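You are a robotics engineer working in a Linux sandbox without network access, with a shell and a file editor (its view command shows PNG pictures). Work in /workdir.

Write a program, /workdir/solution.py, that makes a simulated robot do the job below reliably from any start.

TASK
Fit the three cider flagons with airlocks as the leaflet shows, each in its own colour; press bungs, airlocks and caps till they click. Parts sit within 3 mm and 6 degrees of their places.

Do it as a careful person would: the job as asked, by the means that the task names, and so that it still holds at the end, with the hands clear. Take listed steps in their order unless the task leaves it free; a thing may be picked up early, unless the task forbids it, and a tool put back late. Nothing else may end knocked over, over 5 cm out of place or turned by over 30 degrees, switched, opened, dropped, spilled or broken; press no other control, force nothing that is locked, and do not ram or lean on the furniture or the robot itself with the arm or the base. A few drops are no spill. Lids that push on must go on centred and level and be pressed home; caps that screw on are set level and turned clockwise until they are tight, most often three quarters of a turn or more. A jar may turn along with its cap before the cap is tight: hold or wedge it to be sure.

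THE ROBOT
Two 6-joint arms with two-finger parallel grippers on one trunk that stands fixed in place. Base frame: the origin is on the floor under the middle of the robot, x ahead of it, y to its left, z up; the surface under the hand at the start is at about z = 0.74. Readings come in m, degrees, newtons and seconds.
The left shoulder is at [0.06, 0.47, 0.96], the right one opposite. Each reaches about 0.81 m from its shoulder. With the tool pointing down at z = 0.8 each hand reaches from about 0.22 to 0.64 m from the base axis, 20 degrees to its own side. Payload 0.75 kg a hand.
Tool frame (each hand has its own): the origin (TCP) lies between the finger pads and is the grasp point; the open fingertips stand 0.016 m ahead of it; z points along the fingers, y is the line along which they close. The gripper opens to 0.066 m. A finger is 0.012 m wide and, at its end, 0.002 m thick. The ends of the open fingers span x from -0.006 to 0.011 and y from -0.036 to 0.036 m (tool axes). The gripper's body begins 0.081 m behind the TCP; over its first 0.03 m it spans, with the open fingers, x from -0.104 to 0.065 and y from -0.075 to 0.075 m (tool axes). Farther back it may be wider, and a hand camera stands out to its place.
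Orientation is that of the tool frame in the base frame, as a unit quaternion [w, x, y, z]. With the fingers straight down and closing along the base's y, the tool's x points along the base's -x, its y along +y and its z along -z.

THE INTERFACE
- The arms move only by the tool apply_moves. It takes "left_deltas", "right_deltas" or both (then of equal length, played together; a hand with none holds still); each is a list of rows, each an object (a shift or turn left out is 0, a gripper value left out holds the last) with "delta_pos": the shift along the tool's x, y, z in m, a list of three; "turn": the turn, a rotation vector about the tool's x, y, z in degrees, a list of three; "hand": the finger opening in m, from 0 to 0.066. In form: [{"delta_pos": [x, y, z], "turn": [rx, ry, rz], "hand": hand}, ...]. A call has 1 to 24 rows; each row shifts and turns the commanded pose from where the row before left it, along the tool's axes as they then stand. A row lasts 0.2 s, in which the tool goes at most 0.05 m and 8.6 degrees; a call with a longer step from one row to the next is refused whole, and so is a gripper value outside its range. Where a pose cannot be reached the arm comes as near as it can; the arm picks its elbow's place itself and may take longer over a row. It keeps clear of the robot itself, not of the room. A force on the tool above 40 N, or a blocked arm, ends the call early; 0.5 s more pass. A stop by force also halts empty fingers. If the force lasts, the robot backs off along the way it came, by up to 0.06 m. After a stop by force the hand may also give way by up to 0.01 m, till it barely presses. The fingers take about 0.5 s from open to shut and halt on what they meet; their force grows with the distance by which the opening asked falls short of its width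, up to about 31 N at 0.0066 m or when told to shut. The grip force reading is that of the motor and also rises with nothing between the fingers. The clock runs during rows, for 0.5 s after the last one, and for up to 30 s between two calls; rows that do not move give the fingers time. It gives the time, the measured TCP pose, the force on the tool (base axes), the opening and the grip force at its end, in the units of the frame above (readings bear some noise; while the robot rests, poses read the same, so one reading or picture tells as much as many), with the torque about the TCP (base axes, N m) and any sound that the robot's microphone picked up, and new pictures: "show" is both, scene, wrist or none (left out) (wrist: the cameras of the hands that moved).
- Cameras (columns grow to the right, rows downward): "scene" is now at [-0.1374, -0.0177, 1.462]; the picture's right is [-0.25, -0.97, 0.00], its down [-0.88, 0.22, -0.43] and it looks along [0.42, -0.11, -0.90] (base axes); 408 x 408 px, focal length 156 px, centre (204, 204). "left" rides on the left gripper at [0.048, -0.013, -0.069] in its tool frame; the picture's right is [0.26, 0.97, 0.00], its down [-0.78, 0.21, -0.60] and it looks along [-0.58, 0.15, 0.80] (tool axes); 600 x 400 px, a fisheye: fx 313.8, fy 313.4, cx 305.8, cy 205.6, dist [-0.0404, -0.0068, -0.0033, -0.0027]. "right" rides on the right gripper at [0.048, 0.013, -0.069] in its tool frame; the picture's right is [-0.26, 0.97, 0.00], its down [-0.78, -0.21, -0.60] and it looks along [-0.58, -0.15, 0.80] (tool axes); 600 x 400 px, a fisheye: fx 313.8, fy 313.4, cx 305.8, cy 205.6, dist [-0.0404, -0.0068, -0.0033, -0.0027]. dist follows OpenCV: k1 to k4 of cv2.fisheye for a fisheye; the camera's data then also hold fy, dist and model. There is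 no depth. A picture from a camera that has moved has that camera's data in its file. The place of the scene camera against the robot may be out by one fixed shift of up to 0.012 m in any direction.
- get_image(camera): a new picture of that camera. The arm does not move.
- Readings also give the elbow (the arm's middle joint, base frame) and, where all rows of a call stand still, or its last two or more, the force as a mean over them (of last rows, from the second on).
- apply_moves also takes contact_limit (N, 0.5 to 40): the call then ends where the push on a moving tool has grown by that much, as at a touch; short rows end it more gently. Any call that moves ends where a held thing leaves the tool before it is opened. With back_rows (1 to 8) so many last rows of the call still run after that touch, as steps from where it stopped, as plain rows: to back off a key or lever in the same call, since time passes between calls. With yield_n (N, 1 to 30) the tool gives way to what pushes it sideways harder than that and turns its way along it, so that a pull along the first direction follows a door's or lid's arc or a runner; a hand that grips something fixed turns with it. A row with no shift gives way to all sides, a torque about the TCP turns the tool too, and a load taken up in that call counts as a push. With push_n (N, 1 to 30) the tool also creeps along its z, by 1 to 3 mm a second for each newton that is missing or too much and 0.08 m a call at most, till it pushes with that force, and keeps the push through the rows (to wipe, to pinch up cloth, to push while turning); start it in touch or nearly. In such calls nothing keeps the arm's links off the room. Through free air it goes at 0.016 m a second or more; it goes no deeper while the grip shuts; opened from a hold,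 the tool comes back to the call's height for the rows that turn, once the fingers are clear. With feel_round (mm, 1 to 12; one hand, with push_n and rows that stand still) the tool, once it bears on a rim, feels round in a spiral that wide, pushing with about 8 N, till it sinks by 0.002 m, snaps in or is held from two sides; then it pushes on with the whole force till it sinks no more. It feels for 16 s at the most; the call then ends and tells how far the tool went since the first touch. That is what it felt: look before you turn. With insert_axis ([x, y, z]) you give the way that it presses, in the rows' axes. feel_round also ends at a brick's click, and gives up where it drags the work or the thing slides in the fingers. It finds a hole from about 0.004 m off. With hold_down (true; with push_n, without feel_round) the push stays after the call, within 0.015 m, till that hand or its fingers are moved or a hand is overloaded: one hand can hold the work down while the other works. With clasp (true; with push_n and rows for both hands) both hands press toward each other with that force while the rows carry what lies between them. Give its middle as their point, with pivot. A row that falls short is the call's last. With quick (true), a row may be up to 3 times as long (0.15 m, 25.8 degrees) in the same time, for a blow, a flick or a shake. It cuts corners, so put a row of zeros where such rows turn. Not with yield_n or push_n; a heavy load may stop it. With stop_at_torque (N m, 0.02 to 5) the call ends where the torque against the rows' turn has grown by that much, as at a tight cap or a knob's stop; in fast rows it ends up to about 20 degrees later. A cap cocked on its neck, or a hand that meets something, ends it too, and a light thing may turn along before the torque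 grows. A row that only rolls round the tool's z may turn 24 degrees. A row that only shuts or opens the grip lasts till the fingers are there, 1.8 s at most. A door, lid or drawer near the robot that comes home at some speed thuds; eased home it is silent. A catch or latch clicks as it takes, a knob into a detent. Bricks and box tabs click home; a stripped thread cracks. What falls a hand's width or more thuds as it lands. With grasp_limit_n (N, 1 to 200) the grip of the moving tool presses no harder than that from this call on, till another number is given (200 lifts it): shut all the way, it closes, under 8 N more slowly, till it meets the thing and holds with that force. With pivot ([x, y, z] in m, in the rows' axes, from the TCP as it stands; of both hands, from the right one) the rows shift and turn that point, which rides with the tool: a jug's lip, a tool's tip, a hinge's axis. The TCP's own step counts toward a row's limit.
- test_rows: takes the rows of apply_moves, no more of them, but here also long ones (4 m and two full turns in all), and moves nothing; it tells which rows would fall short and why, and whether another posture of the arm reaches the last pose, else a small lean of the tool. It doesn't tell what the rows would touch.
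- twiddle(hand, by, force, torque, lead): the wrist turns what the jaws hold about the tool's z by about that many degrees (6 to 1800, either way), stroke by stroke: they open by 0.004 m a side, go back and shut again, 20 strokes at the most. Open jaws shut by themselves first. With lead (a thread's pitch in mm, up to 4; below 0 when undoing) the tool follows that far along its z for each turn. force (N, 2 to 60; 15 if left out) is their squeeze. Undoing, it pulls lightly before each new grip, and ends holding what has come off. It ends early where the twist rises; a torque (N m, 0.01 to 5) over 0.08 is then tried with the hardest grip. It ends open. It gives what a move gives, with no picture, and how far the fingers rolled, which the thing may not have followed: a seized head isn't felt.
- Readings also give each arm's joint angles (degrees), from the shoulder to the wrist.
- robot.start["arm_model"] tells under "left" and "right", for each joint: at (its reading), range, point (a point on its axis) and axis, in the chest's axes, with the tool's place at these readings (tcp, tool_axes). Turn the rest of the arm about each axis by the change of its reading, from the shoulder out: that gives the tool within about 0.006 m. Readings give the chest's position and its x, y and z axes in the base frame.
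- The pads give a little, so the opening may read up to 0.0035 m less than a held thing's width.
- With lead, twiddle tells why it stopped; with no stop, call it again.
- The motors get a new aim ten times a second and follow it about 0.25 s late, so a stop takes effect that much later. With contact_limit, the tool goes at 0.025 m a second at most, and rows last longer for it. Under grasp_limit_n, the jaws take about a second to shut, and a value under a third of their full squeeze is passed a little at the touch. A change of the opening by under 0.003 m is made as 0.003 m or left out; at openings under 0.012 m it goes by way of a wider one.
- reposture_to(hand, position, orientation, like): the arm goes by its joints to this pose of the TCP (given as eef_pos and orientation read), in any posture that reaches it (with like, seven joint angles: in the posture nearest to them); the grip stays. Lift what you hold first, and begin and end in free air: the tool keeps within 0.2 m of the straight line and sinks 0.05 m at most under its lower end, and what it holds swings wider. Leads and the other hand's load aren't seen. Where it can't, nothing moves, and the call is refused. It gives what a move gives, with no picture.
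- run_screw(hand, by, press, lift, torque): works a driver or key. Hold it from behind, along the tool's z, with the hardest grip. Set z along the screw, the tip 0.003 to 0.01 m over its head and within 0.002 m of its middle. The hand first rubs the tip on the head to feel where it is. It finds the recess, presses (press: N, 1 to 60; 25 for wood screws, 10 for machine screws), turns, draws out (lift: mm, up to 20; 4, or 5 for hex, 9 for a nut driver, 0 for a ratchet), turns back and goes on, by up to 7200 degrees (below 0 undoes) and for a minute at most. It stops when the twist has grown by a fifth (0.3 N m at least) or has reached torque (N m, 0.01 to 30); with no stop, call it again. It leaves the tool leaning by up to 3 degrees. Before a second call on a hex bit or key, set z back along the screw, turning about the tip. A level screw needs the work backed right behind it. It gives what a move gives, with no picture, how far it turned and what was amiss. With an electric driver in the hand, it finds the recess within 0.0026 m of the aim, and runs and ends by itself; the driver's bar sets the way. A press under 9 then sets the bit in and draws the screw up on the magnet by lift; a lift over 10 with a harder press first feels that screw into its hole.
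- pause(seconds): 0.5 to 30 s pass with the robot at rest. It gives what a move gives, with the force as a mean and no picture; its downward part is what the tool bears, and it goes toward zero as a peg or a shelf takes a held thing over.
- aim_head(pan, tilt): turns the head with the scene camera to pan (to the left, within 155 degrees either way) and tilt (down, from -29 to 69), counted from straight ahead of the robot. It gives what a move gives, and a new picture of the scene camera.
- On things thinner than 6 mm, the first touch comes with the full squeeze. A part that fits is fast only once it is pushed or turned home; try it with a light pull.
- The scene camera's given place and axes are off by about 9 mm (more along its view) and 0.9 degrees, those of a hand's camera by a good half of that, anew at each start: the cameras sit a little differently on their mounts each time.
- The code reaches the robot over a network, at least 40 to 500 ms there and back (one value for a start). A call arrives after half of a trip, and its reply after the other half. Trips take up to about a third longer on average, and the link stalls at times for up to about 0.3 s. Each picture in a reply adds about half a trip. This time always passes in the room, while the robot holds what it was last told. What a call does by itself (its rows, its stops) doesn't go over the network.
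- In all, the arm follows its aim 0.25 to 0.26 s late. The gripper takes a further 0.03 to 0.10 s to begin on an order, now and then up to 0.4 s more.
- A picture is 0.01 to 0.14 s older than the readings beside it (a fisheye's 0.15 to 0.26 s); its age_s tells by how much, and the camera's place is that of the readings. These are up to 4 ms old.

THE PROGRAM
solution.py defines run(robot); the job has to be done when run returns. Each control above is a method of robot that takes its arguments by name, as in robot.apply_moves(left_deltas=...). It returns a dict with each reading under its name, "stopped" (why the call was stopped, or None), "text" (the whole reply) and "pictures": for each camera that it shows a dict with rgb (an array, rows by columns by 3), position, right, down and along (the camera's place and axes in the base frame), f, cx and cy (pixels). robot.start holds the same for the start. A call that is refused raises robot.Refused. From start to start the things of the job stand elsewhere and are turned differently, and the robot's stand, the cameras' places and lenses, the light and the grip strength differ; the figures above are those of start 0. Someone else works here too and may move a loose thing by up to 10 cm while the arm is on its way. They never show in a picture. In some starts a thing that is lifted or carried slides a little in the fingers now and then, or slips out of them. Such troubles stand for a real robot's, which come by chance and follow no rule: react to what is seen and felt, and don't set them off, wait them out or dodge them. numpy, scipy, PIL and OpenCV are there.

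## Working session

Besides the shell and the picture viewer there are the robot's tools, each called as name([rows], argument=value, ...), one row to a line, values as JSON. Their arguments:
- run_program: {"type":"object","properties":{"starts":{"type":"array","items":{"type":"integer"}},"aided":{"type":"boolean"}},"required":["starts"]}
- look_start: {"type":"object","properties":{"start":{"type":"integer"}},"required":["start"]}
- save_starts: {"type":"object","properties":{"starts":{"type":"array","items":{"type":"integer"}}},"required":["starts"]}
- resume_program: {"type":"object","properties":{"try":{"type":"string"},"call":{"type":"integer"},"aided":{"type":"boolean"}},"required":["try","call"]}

Start 0 reads:
clock: 0.0
left_eef_pos: [0.2901, -0.003, 1.0052]
left_orientation: [-0.003, 0.001, 1.0, 0.007]
left_ft_force: [0.6, 0.3, -0.6]
left_wrist_torque: [0.02, 0.04, -0.02]
left_width: 0.0661
left_grasp_force: 0.0
left_joint angles: [64.1, 38.3, 0.0, 42.9, 0.0, 99.7, 63.9]
left_elbow: [0.1621, 0.261, 1.1589]
right_eef_pos: [0.3848, -0.4463, 1.0926]
right_orientation: [-0.004, 0.0, 1.0, -0.002]
right_ft_force: [-0.1, -0.3, 0.6]
right_wrist_torque: [0.03, 0.01, 0.01]
right_width: 0.0661
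right_grasp_force: 0.0
right_joint angles: [4.2, -5.8, 0.0, 90.5, -0.1, 95.9, 4.2]
right_elbow: [0.0891, -0.4679, 1.2641]
chest position: [0.0, -0.0002, 0.96]
chest axes: [[1.0, 0.0, 0.0], [0.0, 1.0, 0.0], [0.0, 0.0, 1.0]]
head pan, tilt: [-14.2, 64.6]
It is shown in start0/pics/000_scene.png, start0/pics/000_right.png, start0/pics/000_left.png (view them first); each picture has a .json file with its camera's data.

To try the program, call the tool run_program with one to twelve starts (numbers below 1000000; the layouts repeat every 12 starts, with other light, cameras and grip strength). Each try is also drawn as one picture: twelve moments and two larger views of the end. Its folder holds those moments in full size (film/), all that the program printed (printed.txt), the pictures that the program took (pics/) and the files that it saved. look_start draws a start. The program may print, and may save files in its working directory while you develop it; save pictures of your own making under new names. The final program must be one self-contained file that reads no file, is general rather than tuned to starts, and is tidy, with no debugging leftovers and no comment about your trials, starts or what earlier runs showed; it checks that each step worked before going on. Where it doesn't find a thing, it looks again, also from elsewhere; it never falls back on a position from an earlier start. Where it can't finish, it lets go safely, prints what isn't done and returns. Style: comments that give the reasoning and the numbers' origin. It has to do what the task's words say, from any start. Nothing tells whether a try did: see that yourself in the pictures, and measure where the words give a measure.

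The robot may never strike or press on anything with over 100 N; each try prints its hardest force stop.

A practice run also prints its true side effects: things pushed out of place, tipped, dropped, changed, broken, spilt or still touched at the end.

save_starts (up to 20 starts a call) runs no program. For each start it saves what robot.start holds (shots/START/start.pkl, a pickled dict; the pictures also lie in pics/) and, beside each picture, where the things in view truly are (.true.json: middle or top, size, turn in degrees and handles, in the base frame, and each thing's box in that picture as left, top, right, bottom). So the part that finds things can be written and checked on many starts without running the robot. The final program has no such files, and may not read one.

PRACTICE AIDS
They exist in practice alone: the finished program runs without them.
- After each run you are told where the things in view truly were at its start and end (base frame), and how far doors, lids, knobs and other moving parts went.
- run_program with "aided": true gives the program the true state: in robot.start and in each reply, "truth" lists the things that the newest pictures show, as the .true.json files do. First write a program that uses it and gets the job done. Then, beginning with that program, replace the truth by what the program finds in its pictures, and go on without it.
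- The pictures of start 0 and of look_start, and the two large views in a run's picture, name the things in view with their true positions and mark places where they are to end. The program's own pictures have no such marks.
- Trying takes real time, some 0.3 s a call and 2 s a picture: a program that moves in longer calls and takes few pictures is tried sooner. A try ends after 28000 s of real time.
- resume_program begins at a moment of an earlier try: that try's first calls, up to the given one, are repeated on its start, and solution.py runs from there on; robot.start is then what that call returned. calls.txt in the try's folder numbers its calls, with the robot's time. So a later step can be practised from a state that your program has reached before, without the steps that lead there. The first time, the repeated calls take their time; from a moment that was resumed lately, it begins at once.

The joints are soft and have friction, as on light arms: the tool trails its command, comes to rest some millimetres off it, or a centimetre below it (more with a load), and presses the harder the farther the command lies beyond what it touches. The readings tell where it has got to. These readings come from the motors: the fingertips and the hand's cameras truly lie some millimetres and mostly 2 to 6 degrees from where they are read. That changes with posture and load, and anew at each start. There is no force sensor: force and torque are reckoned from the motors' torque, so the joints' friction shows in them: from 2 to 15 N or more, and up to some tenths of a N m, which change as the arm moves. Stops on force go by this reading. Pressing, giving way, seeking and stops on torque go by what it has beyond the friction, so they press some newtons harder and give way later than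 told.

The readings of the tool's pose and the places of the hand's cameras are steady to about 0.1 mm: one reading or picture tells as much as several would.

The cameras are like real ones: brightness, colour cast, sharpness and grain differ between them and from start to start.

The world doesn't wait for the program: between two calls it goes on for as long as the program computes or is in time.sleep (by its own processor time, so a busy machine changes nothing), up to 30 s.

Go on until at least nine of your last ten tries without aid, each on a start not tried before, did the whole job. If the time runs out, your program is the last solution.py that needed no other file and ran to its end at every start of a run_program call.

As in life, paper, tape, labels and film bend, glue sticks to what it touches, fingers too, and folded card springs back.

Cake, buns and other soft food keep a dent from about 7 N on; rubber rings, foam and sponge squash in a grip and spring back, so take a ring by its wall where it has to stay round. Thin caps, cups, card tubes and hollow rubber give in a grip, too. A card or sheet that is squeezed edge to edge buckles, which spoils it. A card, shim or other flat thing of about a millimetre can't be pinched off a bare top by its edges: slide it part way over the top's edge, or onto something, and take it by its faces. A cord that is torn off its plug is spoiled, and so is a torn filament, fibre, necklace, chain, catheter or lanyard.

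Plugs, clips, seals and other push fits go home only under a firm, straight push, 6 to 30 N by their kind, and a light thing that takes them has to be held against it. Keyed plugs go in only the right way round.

```bash
cd /workdir; ls -laR . | head -50; cat start0/pics/*.json; nproc; free -g; python3 -c "import cv2, scipy, numpy; print(cv2.__version__, scipy.__version__, numpy.__version__)"; pip list 2>/dev/null
```

```text
.:
total 16
drwxr-xr-x  4 agent agent 4096 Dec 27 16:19 .
drwxr-xr-x 22 root  root  4096 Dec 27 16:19 ..
drwxr-xr-x  2 agent agent 4096 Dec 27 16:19 pics
drwxr-xr-x  3 agent agent 4096 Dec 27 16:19 start0

./pics:
total 8
drwxr-xr-x 2 agent agent 4096 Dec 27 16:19 .
drwxr-xr-x 4 agent agent 4096 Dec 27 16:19 ..

./start0:
total 12
drwxr-xr-x 3 agent agent 4096 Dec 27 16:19 .
drwxr-xr-x 4 agent agent 4096 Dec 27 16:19 ..
drwxr-xr-x 2 agent agent 4096 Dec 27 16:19 pics

./start0/pics:
total 1000
drwxr-xr-x 2 agent agent   4096 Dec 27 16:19 .
drwxr-xr-x 3 agent agent   4096 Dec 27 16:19 ..
-rw-r--r-- 1 agent agent    277 Jan  1  1970 000_left.json
-rw-r--r-- 1 agent agent 363250 Jan  1  1970 000_left.png
-rw-r--r-- 1 agent agent    278 Jan  1  1970 000_right.json
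-rw-r--r-- 1 agent agent 356652 Jan  1  1970 000_right.png
-rw-r--r-- 1 agent agent    199 Jan  1  1970 000_scene.json
-rw-r--r-- 1 agent agent 274930 Jan  1  1970 000_scene.png
{"position": [0.2424, -0.0167, 1.0738], "right": [-0.2548, 0.967, 0.0135], "down": [0.7801, 0.1973, 0.5937], "along": [0.5714, 0.1617, -0.8045], "f": 313.8, "cx": 305.8, "cy": 205.6, "fy": 313.4, "dist": [-0.0404, -0.0068, -0.0033, -0.0027], "model": "fisheye", "age_s": 0.217}{"position": [0.3377, -0.433, 1.1615], "right": [0.2552, 0.9668, -0.0066], "down": [0.7824, -0.2026, 0.5888], "along": [0.568, -0.1555, -0.8082], "f": 313.8, "cx": 305.8, "cy": 205.6, "fy": 313.4, "dist": [-0.0404, -0.0068, -0.0033, -0.0027], "model": "fisheye", "age_s": 0.243}{"position": [-0.1374, -0.0177, 1.462], "right": [-0.2458, -0.9693, 0.0], "down": [-0.8754, 0.222, -0.4294], "along": [0.4163, -0.1056, -0.9031], "f": 156.4, "cx": 204.0, "cy": 204.0, "age_s": 0.018}2
               total        used        free      shared  buff/cache   available
Mem:               3           0           3           0           0           3
Swap:              0           0           0
4.12.0 1.16.1 2.3.5
```

View /workdir/start0/pics/000_scene.png

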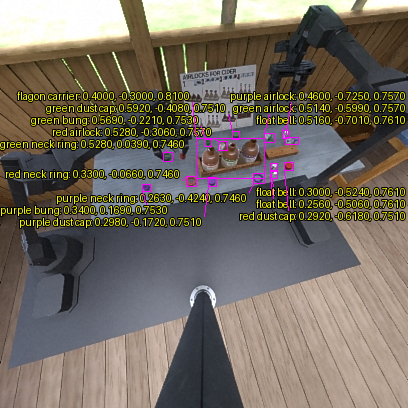

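View /workdir/start0/pics/000_right.png

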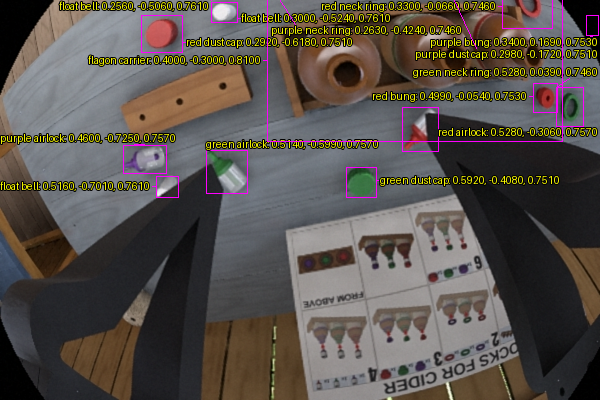

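View /workdir/start0/pics/000_left.png

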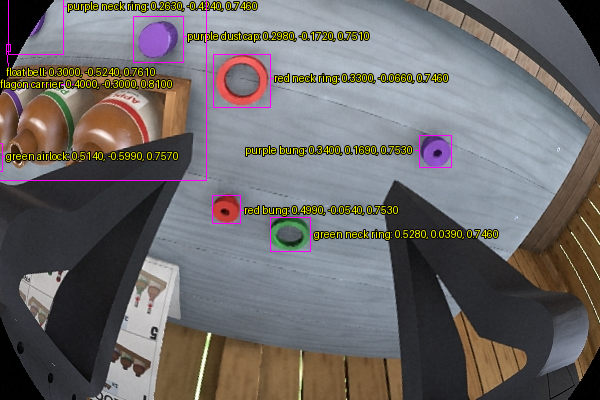

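save_starts(starts=[0,1,2,3,4,5,6,7,8,9,10,11])

```text
shots/0: start.pkl, pics/000_scene.true.json, pics/000_right.true.json, pics/000_left.true.json
shots/1: start.pkl, pics/000_scene.true.json, pics/000_right.true.json, pics/000_left.true.json
shots/2: start.pkl, pics/000_scene.true.json, pics/000_right.true.json, pics/000_left.true.json
shots/3: start.pkl, pics/000_scene.true.json, pics/000_right.true.json, pics/000_left.true.json
shots/4: start.pkl, pics/000_scene.true.json, pics/000_right.true.json, pics/000_left.true.json
shots/5: start.pkl, pics/000_scene.true.json, pics/000_right.true.json, pics/000_left.true.json
shots/6: start.pkl, pics/000_scene.true.json, pics/000_right.true.json, pics/000_left.true.json
shots/7: start.pkl, pics/000_scene.true.json, pics/000_right.true.json, pics/000_left.true.json
shots/8: start.pkl, pics/000_scene.true.json, pics/000_right.true.json, pics/000_left.true.json
shots/9: start.pkl, pics/000_scene.true.json, pics/000_right.true.json, pics/000_left.true.json
shots/10: start.pkl, pics/000_scene.true.json, pics/000_right.true.json, pics/000_left.true.json
shots/11: start.pkl, pics/000_scene.true.json, pics/000_right.true.json, pics/000_left.true.json
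```

```bash
cd /workdir; ls shots/0/pics; cat shots/0/pics/000_scene.true.json; echo; python3 -c "
import pickle,pprint
s=pickle.load(open('shots/0/start.pkl','rb'))
for k,v in s.items():
    if k=='pictures':
        for c,p in v.items(): print(c,{a:(b if a!='rgb' else b.shape) for a,b in p.items()})
    else: print(k,repr(v))
"
```

```text
000_left.json
000_left.png
000_left.true.json
000_right.json
000_right.png
000_right.true.json
000_scene.json
000_scene.png
000_scene.true.json
{"time_s": 0.0, "things": [{"name": "red neck ring", "centre": [0.33, -0.066, 0.746], "size": [0.056, 0.056, 0.012], "yaw": 128.0, "tilt": 0, "foot_top_z": [0.74, 0.752], "box": [186, 176, 196, 186]}, {"name": "float bell", "centre": [0.3, -0.524, 0.761], "size": [0.022, 0.022, 0.043], "yaw": 119.0, "tilt": 0, "foot_top_z": [0.74, 0.783], "box": [270, 163, 277, 171]}, {"name": "green neck ring", "centre": [0.528, 0.039, 0.746], "size": [0.056, 0.056, 0.012], "yaw": -149.0, "tilt": 0, "foot_top_z": [0.74, 0.752], "box": [163, 152, 172, 161]}, {"name": "float bell", "centre": [0.256, -0.506, 0.761], "size": [0.022, 0.022, 0.043], "yaw": -14.0, "tilt": 0, "foot_top_z": [0.74, 0.783], "box": [270, 170, 277, 178]}, {"name": "purple neck ring", "centre": [0.263, -0.424, 0.746], "size": [0.056, 0.056, 0.012], "yaw": -10.0, "tilt": 0, "foot_top_z": [0.74, 0.752], "box": [253, 173, 264, 183]}, {"name": "float bell", "centre": [0.516, -0.701, 0.761], "size": [0.022, 0.022, 0.043], "yaw": 3.0, "tilt": 0, "foot_top_z": [0.74, 0.783], "box": [282, 130, 288, 138]}, {"name": "red bung", "centre": [0.499, -0.054, 0.753], "size": [0.036, 0.036, 0.026], "yaw": -123.0, "tilt": 0, "foot_top_z": [0.74, 0.766]}, {"name": "red airlock", "centre": [0.528, -0.306, 0.757], "size": [0.034, 0.034, 0.07], "yaw": -53.0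, "tilt": 90, "foot_top_z": [0.74, 0.774], "box": [218, 141, 227, 150]}, {"name": "red dust cap", "centre": [0.292, -0.618, 0.751], "size": [0.041, 0.041, 0.023], "yaw": -7.0, "tilt": 0, "foot_top_z": [0.74, 0.763], "box": [284, 162, 293, 170]}, {"name": "green bung", "centre": [0.569, -0.221, 0.753], "size": [0.036, 0.036, 0.026], "yaw": 10.0, "tilt": 0, "foot_top_z": [0.74, 0.766], "box": [205, 139, 211, 146]}, {"name": "green airlock", "centre": [0.514, -0.599, 0.757], "size": [0.034, 0.034, 0.07], "yaw": -160.0, "tilt": 90, "foot_top_z": [0.74, 0.774], "box": [264, 133, 274, 142]}, {"name": "green dust cap", "centre": [0.592, -0.408, 0.751], "size": [0.041, 0.041, 0.023], "yaw": -29.0, "tilt": 0, "foot_top_z": [0.74, 0.763], "box": [232, 131, 239, 139]}, {"name": "purple bung", "centre": [0.34, 0.169, 0.753], "size": [0.036, 0.036, 0.026], "yaw": 45.0, "tilt": 0, "foot_top_z": [0.74, 0.766], "box": [142, 184, 150, 191]}, {"name": "purple airlock", "centre": [0.46, -0.725, 0.757], "size": [0.034, 0.034, 0.07], "yaw": -94.0, "tilt": 90, "foot_top_z": [0.74, 0.774], "box": [285, 137, 298, 144]}, {"name": "purple dust cap", "centre": [0.298, -0.172, 0.751], "size": [0.041, 0.041, 0.023], "yaw": -130.0, "tilt": 0, "foot_top_z": [0.74, 0.763], "box": [208, 177, 216, 186]}, {"name": "flagon carrier", "centre": [0.4, -0.3, 0.81], "size": [0.35, 0.116, 0.14], "yaw": -90.0, "tilt": 0, "foot_top_z": [0.74, 0.88], "box": [196, 138, 264, 178]}]}
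stopped None
text 'clock: 0.0\nleft_eef_pos: [0.2901, -0.003, 1.0052]\nleft_orientation: [-0.003, 0.001, 1.0, 0.007]\nleft_ft_force: [0.6, 0.3, -0.6]\nleft_wrist_torque: [0.02, 0.04, -0.02]\nleft_width: 0.0661\nleft_grasp_force: 0.0\nleft_joint angles: [64.1, 38.3, 0.0, 42.9, 0.0, 99.7, 63.9]\nleft_elbow: [0.1621, 0.261, 1.1589]\nright_eef_pos: [0.3848, -0.4463, 1.0926]\nright_orientation: [-0.004, 0.0, 1.0, -0.002]\nright_ft_force: [-0.1, -0.3, 0.6]\nright_wrist_torque: [0.03, 0.01, 0.01]\nright_width: 0.0661\nright_grasp_force: 0.0\nright_joint angles: [4.2, -5.8, 0.0, 90.5, -0.1, 95.9, 4.2]\nright_elbow: [0.0891, -0.4679, 1.2641]\nchest position: [0.0, -0.0002, 0.96]\nchest axes: [[1.0, 0.0, 0.0], [0.0, 1.0, 0.0], [0.0, 0.0, 1.0]]\nhead pan, tilt: [-14.2, 64.6]'
clock 0.0
left_eef_pos [0.2901, -0.003, 1.0052]
left_orientation [-0.003, 0.001, 1.0, 0.007]
left_ft_force [0.6, 0.3, -0.6]
left_wrist_torque [0.02, 0.04, -0.02]
left_width 0.0661
left_grasp_force 0.0
left_joint angles [64.1, 38.3, 0.0, 42.9, 0.0, 99.7, 63.9]
left_elbow [0.1621, 0.261, 1.1589]
right_eef_pos [0.3848, -0.4463, 1.0926]
right_orientation [-0.004, 0.0, 1.0, -0.002]
right_ft_force [-0.1, -0.3, 0.6]
right_wrist_torque [0.03, 0.01, 0.01]
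right_width 0.0661
right_grasp_force 0.0
right_joint angles [4.2, -5.8, 0.0, 90.5, -0.1, 95.9, 4.2]
right_elbow [0.0891, -0.4679, 1.2641]
chest position [0.0, -0.0002, 0.96]
chest axes [[1.0, 0.0, 0.0], [0.0, 1.0, 0.0], [0.0, 0.0, 1.0]]
head pan, tilt [-14.2, 64.6]
scene {'position': array([-0.1374, -0.0177,  1.462 ]), 'right': array([-0.2458, -0.9693,  0.    ]), 'down': array([-0.8754,  0.222 , -0.4294]), 'along': array([ 0.4163, -0.1056, -0.9031]), 'f': 156.4, 'cx': 204.0, 'cy': 204.0, 'age_s': 0.018, 'rgb': (408, 408, 3)}
right {'position': array([ 0.3377, -0.433 ,  1.1615]), 'right': array([ 0.2552,  0.9668, -0.0066]), 'down': array([ 0.7824, -0.2026,  0.5888]), 'along': array([ 0.568 , -0.1555, -0.8082]), 'f': 313.8, 'cx': 305.8, 'cy': 205.6, 'fy': 313.4, 'dist': array([-0.0404, -0.0068, -0.0033, -0.0027]), 'model': 'fisheye', 'age_s': 0.243, 'rgb': (400, 600, 3)}
left {'position': array([ 0.2424, -0.0167,  1.0738]), 'right': array([-0.2548,  0.967 ,  0.0135]), 'down': array([0.7801, 0.1973, 0.5937]), 'along': array([ 0.5714,  0.1617, -0.8045]), 'f': 313.8, 'cx': 305.8, 'cy': 205.6, 'fy': 313.4, 'dist': array([-0.0404, -0.0068, -0.0033, -0.0027]), 'model': 'fisheye', 'age_s': 0.217, 'rgb': (400, 600, 3)}
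arm_model {'left': {'at': [64.08, 38.25, 0.0, 42.88, -0.03, 99.71, 63.93], 'range': [[-175.0, 175.0], [-104.0, 70.0], [0.0, 0.0], [2.0, 178.0], [-175.0, 175.0], [-105.0, 126.0], [-175.0, 175.0]], 'point': [[0.06, 0.47, -0.048], [0.06, 0.47, 0.0], [0.06, 0.47, 0.0], [0.1616, 0.2609, 0.1987], [0.248, 0.0831, 0.2295], [0.2912, -0.0057, 0.245], [0.2906, -0.0043, 0.1402]], 'axis': [[0.0, 0.0, -1.0], [0.8994, 0.4371, 0.0], [0.0, 0.0, 0.0], [0.8994, 0.4371, 0.0], [-0.4319, 0.8887, -0.1542], [0.8994, 0.4372, 0.0005], [0.006, -0.0134, 0.9999]], 'slides': [False, False, False, False, False, False, False], 'tcp': [0.2901, -0.003, 0.0452], 'tool_axes': [[-1.0, 0.0018, 0.0052], [0.0019, 0.9999, 0.0134], [-0.0052, 0.0134, -0.9999]]}, 'right': {'at': [4.24, -5.8, 0.0, 90.49, -0.12, 95.89, 4.19], 'range': [[-175.0, 175.0], [-104.0, 70.0], [0.0, 0.0], [2.0, 178.0], [-175.0, 175.0], [-105.0, 126.0], [-175.0, 175.0]], 'point': [[0.06, -0.47, -0.0481], [0.06, -0.47, 0.0], [0.06, -0.47, 0.0], [0.0889, -0.4679, 0.3045], [0.2875, -0.4531, 0.323], [0.3868, -0.4458, 0.3322], [0.3857, -0.4461, 0.2275]], 'axis': [[0.0, 0.0, 1.0], [-0.0739, 0.9973, 0.0], [0.0, 0.0, 0.0], [-0.0739, 0.9973, 0.0], [0.993, 0.0736, 0.0924], [-0.0737, 0.9973, -0.0021], [-0.0101, -0.0028, -0.9999]], 'slides': [False, False, False, False, False, False, False], 'tcp': [0.3848, -0.4463, 0.1325], 'tool_axes': [[-1.0, 0.0002, 0.0093], [0.0001, 1.0, -0.0028], [-0.0093, -0.0028, -1.0]]}}
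```

```bash
cd /workdir; python3 -c "
import pickle,json,numpy as np,cv2
rows=[]
for i in range(12):
    s=pickle.load(open(f'shots/{i}/start.pkl','rb'))
    print('---',i,s['left_eef_pos'],s['right_eef_pos'],s['head pan, tilt'],s['chest position'],s['pictures']['scene']['position'],s['pictures']['scene']['f'], s['arm_model']['left']['point'][1],s['arm_model']['right']['point'][1])
    T={}
    for c in ['scene','left','right']:
        for t in json.load(open(f'shots/{i}/pics/000_{c}.true.json'))['things']:
            T[(t['name'],tuple(t['centre']))]=t
    for k in sorted(T):
        t=T[k];print('  ',t['name'],t['centre'],t['size'],t['yaw'],t['tilt'],t['foot_top_z'], {a:b for a,b in t.items() if a not in ('name','centre','size','yaw','tilt','foot_top_z','box')} or '')
"
```

```text
--- 0 [0.2901, -0.003, 1.0052] [0.3848, -0.4463, 1.0926] [-14.2, 64.6] [0.0, -0.0002, 0.96] [-0.1374 -0.0177  1.462 ] 156.4 [0.06, 0.47, 0.0] [0.06, -0.47, 0.0]
   flagon carrier [0.4, -0.3, 0.81] [0.35, 0.116, 0.14] -90.0 0 [0.74, 0.88] 
   float bell [0.256, -0.506, 0.761] [0.022, 0.022, 0.043] -14.0 0 [0.74, 0.783] 
   float bell [0.3, -0.524, 0.761] [0.022, 0.022, 0.043] 119.0 0 [0.74, 0.783] 
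   float bell [0.516, -0.701, 0.761] [0.022, 0.022, 0.043] 3.0 0 [0.74, 0.783] 
   green airlock [0.514, -0.599, 0.757] [0.034, 0.034, 0.07] -160.0 90 [0.74, 0.774] 
   green bung [0.569, -0.221, 0.753] [0.036, 0.036, 0.026] 10.0 0 [0.74, 0.766] 
   green dust cap [0.592, -0.408, 0.751] [0.041, 0.041, 0.023] -29.0 0 [0.74, 0.763] 
   green neck ring [0.528, 0.039, 0.746] [0.056, 0.056, 0.012] -149.0 0 [0.74, 0.752] 
   purple airlock [0.46, -0.725, 0.757] [0.034, 0.034, 0.07] -94.0 90 [0.74, 0.774] 
   purple bung [0.34, 0.169, 0.753] [0.036, 0.036, 0.026] 45.0 0 [0.74, 0.766] 
   purple dust cap [0.298, -0.172, 0.751] [0.041, 0.041, 0.023] -130.0 0 [0.74, 0.763] 
   purple neck ring [0.263, -0.424, 0.746] [0.056, 0.056, 0.012] -10.0 0 [0.74, 0.752] 
   red airlock [0.528, -0.306, 0.757] [0.034, 0.034, 0.07] -53.0 90 [0.74, 0.774] 
   red bung [0.499, -0.054, 0.753] [0.036, 0.036, 0.026] -123.0 0 [0.74, 0.766] 
   red dust cap [0.292, -0.618, 0.751] [0.041, 0.041, 0.023] -7.0 0 [0.74, 0.763] 
   red neck ring [0.33, -0.066, 0.746] [0.056, 0.056, 0.012] 128.0 0 [0.74, 0.752] 
--- 1 [0.3346, 0.1157, 1.0067] [0.3236, -0.144, 1.0073] [-23.3, 63.9] [0.0001, 0.0001, 0.96] [-0.14   -0.0289  1.4629] 160.6 [0.06, 0.47, 0.0] [0.06, -0.47, 0.0]
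   flagon carrier [0.45, -0.2, 0.81] [0.35, 0.116, 0.14] -90.0 0 [0.74, 0.88] 
   float bell [0.286, -0.604, 0.761] [0.022, 0.022, 0.043] -96.0 0 [0.74, 0.783] 
   float bell [0.303, -0.546, 0.761] [0.022, 0.022, 0.043] -2.0 0 [0.74, 0.783] 
   float bell [0.59, -0.256, 0.761] [0.022, 0.022, 0.043] -161.0 0 [0.74, 0.783] 
   green airlock [0.541, -0.466, 0.757] [0.034, 0.034, 0.07] -94.0 91 [0.732, 0.782] 
   green bung [0.589, 0.168, 0.753] [0.036, 0.036, 0.026] -10.0 0 [0.74, 0.766] 
   green dust cap [0.3, -0.417, 0.751] [0.041, 0.041, 0.023] -174.0 0 [0.74, 0.763] 
   green neck ring [0.54, 0.075, 0.746] [0.056, 0.056, 0.012] 138.0 0 [0.74, 0.752] 
   purple airlock [0.331, -0.257, 0.757] [0.034, 0.034, 0.07] -5.0 90 [0.74, 0.774] 
   purple bung [0.306, 0.16, 0.753] [0.036, 0.036, 0.026] 153.0 0 [0.74, 0.766] 
   purple dust cap [0.586, -0.173, 0.751] [0.041, 0.041, 0.023] -101.0 0 [0.74, 0.763] 
   purple neck ring [0.388, 0.161, 0.746] [0.056, 0.056, 0.012] -54.0 0 [0.74, 0.752] 
   red airlock [0.606, -0.433, 0.757] [0.034, 0.034, 0.07] 21.0 90 [0.734, 0.78] 
   red bung [0.558, -0.089, 0.753] [0.036, 0.036, 0.026] -50.0 0 [0.74, 0.766] 
   red dust cap [0.641, -0.577, 0.751] [0.041, 0.041, 0.023] 155.0 0 [0.74, 0.763] 
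   red neck ring [0.334, 0.011, 0.746] [0.056, 0.056, 0.012] 142.0 0 [0.74, 0.752] 
--- 2 [0.3042, 0.1823, 1.1155] [0.3437, -0.0833, 1.0058] [-11.2, 45.7] [0.0001, -0.0, 0.9599] [-0.1108 -0.0191  1.4904] 180.4 [0.06, 0.47, 0.0] [0.06, -0.47, 0.0]
   flagon carrier [0.45, -0.1, 0.81] [0.35, 0.116, 0.14] -90.0 0 [0.74, 0.88] 
   float bell [0.538, -0.166, 0.761] [0.022, 0.022, 0.043] 156.0 0 [0.74, 0.783] 
   float bell [0.557, -0.541, 0.761] [0.022, 0.022, 0.043] 138.0 0 [0.74, 0.783] 
   float bell [0.587, -0.083, 0.761] [0.022, 0.022, 0.043] -38.0 0 [0.74, 0.783] 
   green airlock [0.664, -0.374, 0.757] [0.034, 0.034, 0.07] 125.0 90 [0.74, 0.774] 
   green bung [0.504, 0.299, 0.753] [0.036, 0.036, 0.026] -75.0 0 [0.74, 0.766] 
   green dust cap [0.58, -0.334, 0.751] [0.041, 0.041, 0.023] -67.0 0 [0.74, 0.763] 
   green neck ring [0.37, 0.222, 0.746] [0.056, 0.056, 0.012] -85.0 0 [0.74, 0.752] 
   purple airlock [0.342, -0.491, 0.757] [0.034, 0.034, 0.07] -64.0 90 [0.74, 0.774] 
   purple bung [0.392, 0.136, 0.753] [0.036, 0.036, 0.026] 136.0 0 [0.74, 0.766] 
   purple dust cap [0.319, -0.206, 0.751] [0.041, 0.041, 0.023] -135.0 0 [0.74, 0.763] 
   purple neck ring [0.373, 0.331, 0.746] [0.056, 0.056, 0.012] -167.0 0 [0.74, 0.752] 
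   red airlock [0.316, -0.61, 0.757] [0.034, 0.034, 0.07] -54.0 90 [0.74, 0.774] 
   red bung [0.641, 0.114, 0.753] [0.036, 0.036, 0.026] -44.0 0 [0.74, 0.766] 
   red dust cap [0.57, -0.464, 0.751] [0.041, 0.041, 0.023] -29.0 0 [0.74, 0.763] 
   red neck ring [0.534, 0.217, 0.746] [0.056, 0.056, 0.012] 115.0 0 [0.74, 0.752] 
--- 3 [0.3407, 0.3202, 1.076] [0.4002, -0.5945, 0.9944] [-4.2, 38.6] [0.0002, 0.0, 0.96] [-0.102  -0.0078  1.503 ] 155.0 [0.06, 0.47, 0.0] [0.06, -0.47, 0.0]
   airlock stand [0.495, -0.27, 0.753] [0.19, 0.06, 0.026] -90.0 0 [0.74, 0.766] 
   flagon carrier [0.5, 0.05, 0.81] [0.35, 0.116, 0.14] -90.0 0 [0.74, 0.88] 
   float bell [0.334, -0.317, 0.761] [0.022, 0.022, 0.043] 166.0 0 [0.74, 0.783] 
   float bell [0.345, -0.444, 0.761] [0.022, 0.022, 0.043] 147.0 0 [0.74, 0.783] 
   green bung [0.536, 0.354, 0.753] [0.036, 0.036, 0.026] 67.0 0 [0.74, 0.766] 
   green dust cap [0.618, -0.006, 0.751] [0.041, 0.041, 0.023] -94.0 0 [0.74, 0.763] 
   green neck ring [0.699, 0.522, 0.746] [0.056, 0.056, 0.012] -160.0 0 [0.74, 0.752] 
   purple airlock [0.396, -0.176, 0.757] [0.034, 0.034, 0.07] -9.0 90 [0.74, 0.774] 
   purple bung [0.377, 0.224, 0.753] [0.036, 0.036, 0.026] 48.0 0 [0.74, 0.766] 
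   purple dust cap [0.402, -0.095, 0.751] [0.041, 0.041, 0.023] -3.0 0 [0.74, 0.763] 
   purple neck ring [0.372, 0.111, 0.746] [0.056, 0.056, 0.012] 154.0 0 [0.74, 0.752] 
   red airlock [0.653, -0.371, 0.757] [0.034, 0.034, 0.07] 67.0 90 [0.74, 0.774] 
   red bung [0.367, 0.423, 0.753] [0.036, 0.036, 0.026] -63.0 0 [0.74, 0.766] 
   red dust cap [0.646, -0.224, 0.751] [0.041, 0.041, 0.023] 145.0 0 [0.74, 0.763] 
   red neck ring [0.426, 0.333, 0.746] [0.056, 0.056, 0.012] -153.0 0 [0.74, 0.752] 
--- 4 [0.3463, 0.2361, 1.0864] [0.3497, -0.052, 1.0055] [-4.9, 51.1] [0.0001, -0.0001, 0.9599] [-0.1158 -0.0078  1.4814] 187.3 [0.06, 0.47, 0.0] [0.06, -0.47, 0.0]
   flagon carrier [0.5, -0.05, 0.81] [0.35, 0.116, 0.14] -90.0 0 [0.74, 0.88] 
   float bell [0.335, -0.323, 0.761] [0.022, 0.022, 0.043] -24.0 0 [0.74, 0.783] 
   float bell [0.385, -0.139, 0.761] [0.022, 0.022, 0.043] 84.0 0 [0.74, 0.783] 
   float bell [0.653, -0.459, 0.761] [0.022, 0.022, 0.043] -157.0 0 [0.74, 0.783] 
   green airlock [0.39, -0.31, 0.757] [0.034, 0.034, 0.07] -87.0 90 [0.74, 0.774] 
   green bung [0.585, 0.185, 0.753] [0.036, 0.036, 0.026] 83.0 0 [0.74, 0.766] 
   green dust cap [0.66, -0.238, 0.751] [0.041, 0.041, 0.023] -13.0 0 [0.74, 0.763] 
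   green neck ring [0.656, 0.262, 0.746] [0.056, 0.056, 0.012] -32.0 0 [0.74, 0.752] 
   purple airlock [0.635, -0.009, 0.757] [0.034, 0.034, 0.07] 123.0 90 [0.74, 0.774] 
   purple bung [0.491, 0.328, 0.753] [0.036, 0.036, 0.026] 31.0 0 [0.74, 0.766] 
   purple dust cap [0.593, -0.309, 0.751] [0.041, 0.041, 0.023] -14.0 0 [0.74, 0.763] 
   purple neck ring [0.357, 0.238, 0.746] [0.056, 0.056, 0.012] 4.0 0 [0.74, 0.752] 
   red airlock [0.408, -0.435, 0.757] [0.034, 0.034, 0.07] 130.0 90 [0.74, 0.774] 
   red bung [0.638, 0.401, 0.753] [0.036, 0.036, 0.026] 2.0 0 [0.74, 0.766] 
   red dust cap [0.397, -0.059, 0.751] [0.041, 0.041, 0.023] -127.0 0 [0.74, 0.763] 
   red neck ring [0.373, 0.087, 0.746] [0.056, 0.056, 0.012] -84.0 0 [0.74, 0.752] 
--- 5 [0.3014, 0.1858, 1.0914] [0.3698, -0.6581, 0.9892] [-5.6, 43.3] [-0.0, -0.0001, 0.9601] [-0.1068 -0.0097  1.4945] 180.5 [0.06, 0.47, 0.0] [0.06, -0.47, 0.0]
   airlock stand [0.445, -0.42, 0.753] [0.19, 0.06, 0.026] -90.0 0 [0.74, 0.766] 
   float bell [0.584, -0.297, 0.761] [0.022, 0.022, 0.043] 159.0 0 [0.74, 0.783] 
   float bell [0.613, -0.416, 0.761] [0.022, 0.022, 0.043] 139.0 0 [0.74, 0.783] 
   float bell [0.613, -0.13, 0.761] [0.022, 0.022, 0.043] -65.0 0 [0.74, 0.783] 
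   green airlock [0.402, -0.533, 0.757] [0.034, 0.034, 0.07] 92.0 90 [0.74, 0.774] 
   green bung [0.382, 0.357, 0.753] [0.036, 0.036, 0.026] 147.0 0 [0.74, 0.766] 
   green dust cap [0.335, -0.34, 0.751] [0.041, 0.041, 0.023] 99.0 0 [0.74, 0.763] 
   green neck ring [0.469, 0.175, 0.746] [0.056, 0.056, 0.012] -41.0 0 [0.74, 0.752] 
   purple airlock [0.329, -0.218, 0.757] [0.034, 0.034, 0.07] -159.0 90 [0.74, 0.774] 
   purple bung [0.591, 0.177, 0.753] [0.036, 0.036, 0.026] -147.0 0 [0.74, 0.766] 
   purple dust cap [0.31, -0.444, 0.751] [0.041, 0.041, 0.023] 87.0 0 [0.74, 0.763] 
   purple neck ring [0.3, -0.055, 0.746] [0.056, 0.056, 0.012] 87.0 0 [0.74, 0.752] 
   red airlock [0.302, -0.136, 0.757] [0.034, 0.034, 0.07] 135.0 90 [0.74, 0.774] 
   red bung [0.534, 0.392, 0.753] [0.036, 0.036, 0.026] 140.0 0 [0.74, 0.766] 
   red dust cap [0.539, -0.473, 0.751] [0.041, 0.041, 0.023] -138.0 0 [0.74, 0.763] 
   red neck ring [0.316, 0.061, 0.746] [0.056, 0.056, 0.012] 137.0 0 [0.74, 0.752] 
--- 6 [0.3885, 0.2758, 1.0315] [0.3522, -0.0359, 1.0056] [-1.9, 58.0] [0.0, 0.0001, 0.9599] [-0.125  -0.0027  1.4709] 167.7 [0.06, 0.47, 0.0] [0.06, -0.47, 0.0]
   airlock stand [0.445, -0.32, 0.753] [0.19, 0.06, 0.026] -90.0 0 [0.74, 0.766] 
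   flagon carrier [0.45, 0.0, 0.81] [0.35, 0.116, 0.14] -90.0 0 [0.74, 0.88] 
   float bell [0.309, -0.436, 0.761] [0.022, 0.022, 0.043] 128.0 0 [0.74, 0.783] 
   float bell [0.545, -0.407, 0.761] [0.022, 0.022, 0.043] -145.0 0 [0.74, 0.783] 
   green airlock [0.601, -0.312, 0.757] [0.034, 0.034, 0.07] -115.0 90 [0.74, 0.774] 
   green bung [0.546, 0.449, 0.753] [0.036, 0.036, 0.026] 147.0 0 [0.74, 0.766] 
   green dust cap [0.359, -0.353, 0.751] [0.041, 0.041, 0.023] 134.0 0 [0.74, 0.763] 
   green neck ring [0.508, 0.367, 0.746] [0.056, 0.056, 0.012] -117.0 0 [0.74, 0.752] 
   purple airlock [0.327, -0.072, 0.757] [0.034, 0.034, 0.07] 126.0 90 [0.74, 0.774] 
   purple bung [0.388, 0.249, 0.753] [0.036, 0.036, 0.026] 158.0 0 [0.74, 0.766] 
   purple dust cap [0.558, -0.089, 0.751] [0.041, 0.041, 0.023] 56.0 0 [0.74, 0.763] 
   purple neck ring [0.503, 0.252, 0.746] [0.056, 0.056, 0.012] 171.0 0 [0.74, 0.752] 
   red airlock [0.549, -0.014, 0.757] [0.034, 0.034, 0.07] -34.0 90 [0.74, 0.774] 
   red bung [0.662, 0.248, 0.753] [0.036, 0.036, 0.026] -132.0 0 [0.74, 0.766] 
   red dust cap [0.338, -0.229, 0.751] [0.041, 0.041, 0.023] -16.0 0 [0.74, 0.763] 
   red neck ring [0.358, 0.34, 0.746] [0.056, 0.056, 0.012] 88.0 0 [0.74, 0.752] 
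--- 7 [0.3238, 0.2646, 1.1125] [0.3515, -0.0434, 1.0056] [3.1, 61.6] [0.0003, -0.0001, 0.9602] [-0.1305  0.0041  1.4659] 174.1 [0.06, 0.47, 0.0] [0.06, -0.47, 0.0]
   flagon carrier [0.5, 0.05, 0.81] [0.35, 0.116, 0.14] -90.0 0 [0.74, 0.88] 
   float bell [0.358, -0.227, 0.761] [0.022, 0.022, 0.043] -16.0 0 [0.74, 0.783] 
   float bell [0.573, -0.353, 0.761] [0.022, 0.022, 0.043] 98.0 0 [0.74, 0.783] 
   float bell [0.668, -0.289, 0.761] [0.022, 0.022, 0.043] 67.0 0 [0.74, 0.783] 
   green airlock [0.479, -0.154, 0.757] [0.034, 0.034, 0.07] -3.0 90 [0.74, 0.774] 
   green bung [0.396, 0.22, 0.753] [0.036, 0.036, 0.026] -61.0 0 [0.74, 0.766] 
   green dust cap [0.58, -0.263, 0.751] [0.041, 0.041, 0.023] 145.0 0 [0.74, 0.763] 
   green neck ring [0.441, 0.369, 0.746] [0.056, 0.056, 0.012] -85.0 0 [0.74, 0.752] 
   purple airlock [0.503, -0.421, 0.757] [0.034, 0.034, 0.07] -173.0 90 [0.74, 0.774] 
   purple bung [0.356, 0.452, 0.753] [0.036, 0.036, 0.026] 43.0 0 [0.74, 0.766] 
   purple dust cap [0.397, -0.136, 0.751] [0.041, 0.041, 0.023] -69.0 0 [0.74, 0.763] 
   purple neck ring [0.64, -0.035, 0.746] [0.056, 0.056, 0.012] -56.0 0 [0.74, 0.752] 
   red airlock [0.628, -0.165, 0.757] [0.034, 0.034, 0.07] 34.0 90 [0.74, 0.774] 
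   red bung [0.497, 0.272, 0.753] [0.036, 0.036, 0.026] -34.0 0 [0.74, 0.766] 
   red dust cap [0.354, -0.343, 0.751] [0.041, 0.041, 0.023] -43.0 0 [0.74, 0.763] 
   red neck ring [0.362, 0.049, 0.746] [0.056, 0.056, 0.012] 127.0 0 [0.74, 0.752] 
--- 8 [0.3536, 0.0245, 1.0047] [0.3865, -0.3045, 1.0682] [-13.2, 45.9] [-0.0, -0.0001, 0.96] [-0.1117 -0.0224  1.49  ] 162.4 [0.06, 0.47, 0.0] [0.06, -0.47, 0.0]
   flagon carrier [0.45, -0.25, 0.81] [0.35, 0.116, 0.14] -90.0 0 [0.74, 0.88] 
   float bell [0.567, -0.501, 0.761] [0.022, 0.022, 0.043] -37.0 0 [0.74, 0.783] 
   float bell [0.606, -0.547, 0.761] [0.022, 0.022, 0.043] 20.0 0 [0.74, 0.783] 
   float bell [0.68, -0.583, 0.761] [0.022, 0.022, 0.043] -75.0 0 [0.74, 0.783] 
   green airlock [0.514, -0.458, 0.757] [0.034, 0.034, 0.07] 47.0 90 [0.737, 0.777] 
   green bung [0.349, -0.136, 0.753] [0.036, 0.036, 0.026] 27.0 0 [0.74, 0.766] 
   green dust cap [0.331, -0.486, 0.751] [0.041, 0.041, 0.023] -172.0 0 [0.74, 0.763] 
   green neck ring [0.325, -0.011, 0.746] [0.056, 0.056, 0.012] -5.0 0 [0.74, 0.752] 
   purple airlock [0.294, -0.251, 0.757] [0.034, 0.034, 0.07] -109.0 90 [0.74, 0.774] 
   purple bung [0.573, -0.248, 0.753] [0.036, 0.036, 0.026] 99.0 0 [0.74, 0.766] 
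   purple dust cap [0.365, -0.729, 0.751] [0.041, 0.041, 0.023] 62.0 0 [0.74, 0.763] 
   purple neck ring [0.453, 0.026, 0.746] [0.056, 0.056, 0.012] 159.0 0 [0.74, 0.752] 
   red airlock [0.536, -0.745, 0.757] [0.034, 0.034, 0.07] -76.0 90 [0.74, 0.774] 
   red bung [0.42, 0.263, 0.753] [0.036, 0.036, 0.026] 153.0 0 [0.74, 0.766] 
   red dust cap [0.59, -0.405, 0.751] [0.041, 0.041, 0.023] -48.0 0 [0.74, 0.763] 
   red neck ring [0.427, 0.127, 0.746] [0.056, 0.056, 0.012] 119.0 0 [0.74, 0.752] 
--- 9 [0.3343, 0.1169, 1.0363] [0.3349, -0.116, 1.0066] [-11.4, 56.5] [-0.0001, 0.0001, 0.96] [-0.1245 -0.0167  1.473 ] 197.7 [0.06, 0.47, 0.0] [0.06, -0.47, 0.0]
   flagon carrier [0.5, -0.15, 0.81] [0.35, 0.116, 0.14] -90.0 0 [0.74, 0.88] 
   float bell [0.349, -0.352, 0.761] [0.022, 0.022, 0.043] 122.0 0 [0.74, 0.783] 
   float bell [0.364, -0.569, 0.761] [0.022, 0.022, 0.043] -164.0 0 [0.74, 0.783] 
   float bell [0.629, -0.216, 0.761] [0.022, 0.022, 0.043] -99.0 0 [0.74, 0.783] 
   green airlock [0.592, -0.484, 0.757] [0.034, 0.034, 0.07] -156.0 90 [0.74, 0.774] 
   green bung [0.344, -0.087, 0.753] [0.036, 0.036, 0.026] -116.0 0 [0.74, 0.766] 
   green dust cap [0.513, -0.629, 0.751] [0.041, 0.041, 0.023] -18.0 0 [0.74, 0.763] 
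   green neck ring [0.374, 0.108, 0.746] [0.056, 0.056, 0.012] -63.0 0 [0.74, 0.752] 
   purple airlock [0.626, -0.05, 0.757] [0.034, 0.034, 0.07] -51.0 90 [0.74, 0.774] 
   purple bung [0.708, 0.256, 0.753] [0.036, 0.036, 0.026] 167.0 0 [0.74, 0.766] 
   purple dust cap [0.399, -0.222, 0.751] [0.041, 0.041, 0.023] 59.0 0 [0.74, 0.763] 
   purple neck ring [0.531, 0.272, 0.746] [0.056, 0.056, 0.012] -63.0 0 [0.74, 0.752] 
   red airlock [0.647, -0.596, 0.757] [0.034, 0.034, 0.07] 76.0 90 [0.74, 0.774] 
   red bung [0.623, 0.136, 0.753] [0.036, 0.036, 0.026] -56.0 0 [0.74, 0.766] 
   red dust cap [0.741, -0.356, 0.751] [0.041, 0.041, 0.023] -39.0 0 [0.74, 0.763] 
   red neck ring [0.352, 0.252, 0.746] [0.056, 0.056, 0.012] 66.0 0 [0.74, 0.752] 
--- 10 [0.3841, 0.3253, 1.083] [0.3451, -0.0793, 1.0422] [1.1, 61.7] [-0.0, 0.0001, 0.9603] [-0.1306  0.0016  1.4657] 168.7 [0.06, 0.47, 0.0] [0.06, -0.47, 0.0]
   flagon carrier [0.45, 0.0, 0.81] [0.35, 0.116, 0.14] -90.0 0 [0.74, 0.88] 
   float bell [0.373, -0.29, 0.761] [0.022, 0.022, 0.043] 46.0 0 [0.74, 0.783] 
   float bell [0.487, -0.455, 0.761] [0.022, 0.022, 0.043] 157.0 0 [0.74, 0.783] 
   float bell [0.551, -0.346, 0.761] [0.022, 0.022, 0.043] 14.0 0 [0.74, 0.783] 
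   green airlock [0.577, -0.433, 0.757] [0.034, 0.034, 0.07] -64.0 90 [0.74, 0.774] 
   green bung [0.569, 0.287, 0.753] [0.036, 0.036, 0.026] 155.0 0 [0.74, 0.766] 
   green dust cap [0.675, -0.234, 0.751] [0.041, 0.041, 0.023] 1.0 0 [0.74, 0.763] 
   green neck ring [0.298, 0.382, 0.746] [0.056, 0.056, 0.012] -79.0 0 [0.74, 0.752] 
   purple airlock [0.304, -0.254, 0.757] [0.034, 0.034, 0.07] -177.0 90 [0.74, 0.774] 
   purple bung [0.558, 0.212, 0.753] [0.036, 0.036, 0.026] -36.0 0 [0.74, 0.766] 
   purple dust cap [0.33, -0.094, 0.751] [0.041, 0.041, 0.023] -157.0 0 [0.74, 0.763] 
   purple neck ring [0.572, 0.001, 0.746] [0.056, 0.056, 0.012] -2.0 0 [0.74, 0.752] 
   red airlock [0.574, -0.102, 0.757] [0.034, 0.034, 0.07] 75.0 90 [0.74, 0.774] 
   red bung [0.667, 0.357, 0.753] [0.036, 0.036, 0.026] 133.0 0 [0.74, 0.766] 
   red dust cap [0.553, -0.228, 0.751] [0.041, 0.041, 0.023] 126.0 0 [0.74, 0.763] 
   red neck ring [0.323, 0.224, 0.746] [0.056, 0.056, 0.012] -134.0 0 [0.74, 0.752] 
--- 11 [0.2894, 0.0141, 1.0497] [0.4134, -0.438, 1.0918] [-16.6, 52.1] [0.0, -0.0001, 0.96] [-0.1205 -0.0258  1.4798] 177.8 [0.06, 0.47, 0.0] [0.06, -0.47, 0.0]
   flagon carrier [0.4, -0.25, 0.81] [0.35, 0.116, 0.14] -90.0 0 [0.74, 0.88] 
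   float bell [0.293, -0.493, 0.761] [0.022, 0.022, 0.043] 117.0 0 [0.74, 0.783] 
   float bell [0.333, -0.615, 0.761] [0.022, 0.022, 0.043] -2.0 0 [0.74, 0.783] 
   float bell [0.392, -0.728, 0.761] [0.022, 0.022, 0.043] -9.0 0 [0.74, 0.783] 
   green airlock [0.52, -0.52, 0.757] [0.034, 0.034, 0.07] -60.0 90 [0.74, 0.774] 
   green bung [0.563, -0.156, 0.753] [0.036, 0.036, 0.026] 74.0 0 [0.74, 0.766] 
   green dust cap [0.554, -0.615, 0.751] [0.041, 0.041, 0.023] 141.0 0 [0.74, 0.763] 
   green neck ring [0.252, 0.121, 0.746] [0.056, 0.056, 0.012] -87.0 0 [0.74, 0.752] 
   purple airlock [0.29, -0.377, 0.757] [0.034, 0.034, 0.07] 114.0 90 [0.74, 0.774] 
   purple bung [0.542, -0.243, 0.753] [0.036, 0.036, 0.026] 58.0 0 [0.74, 0.766] 
   purple dust cap [0.511, -0.334, 0.751] [0.041, 0.041, 0.023] 13.0 0 [0.74, 0.763] 
   purple neck ring [0.581, 0.011, 0.746] [0.056, 0.056, 0.012] 133.0 0 [0.74, 0.752] 
   red airlock [0.55, -0.412, 0.757] [0.034, 0.034, 0.07] -174.0 90 [0.74, 0.774] 
   red bung [0.549, 0.207, 0.753] [0.036, 0.036, 0.026] -129.0 0 [0.74, 0.766] 
   red dust cap [0.317, -0.763, 0.751] [0.041, 0.041, 0.023] 18.0 0 [0.74, 0.763] 
   red neck ring [0.287, -0.126, 0.746] [0.056, 0.056, 0.012] -15.0 0 [0.74, 0.752] 
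```

```bash
cd /workdir; mkdir -p v; python3 -c "
import pickle,json,numpy as np,cv2
ims=[]
for i in range(12):
    s=pickle.load(open(f'shots/{i}/start.pkl','rb'))
    ims.append(s['pictures']['scene']['rgb'])
g=np.vstack([np.hstack(ims[r*4:r*4+4]) for r in range(3)])
cv2.imwrite('v/scenes.png',g[...,::-1])
for c in ['left','right']:
  ims=[pickle.load(open(f'shots/{i}/start.pkl','rb'))['pictures'][c]['rgb'] for i in range(12)]
  g=np.vstack([np.hstack(ims[r*3:r*3+3]) for r in range(4)])
  cv2.imwrite(f'v/{c}s.png',g[...,::-1])
"
```

```text
(no output)
```

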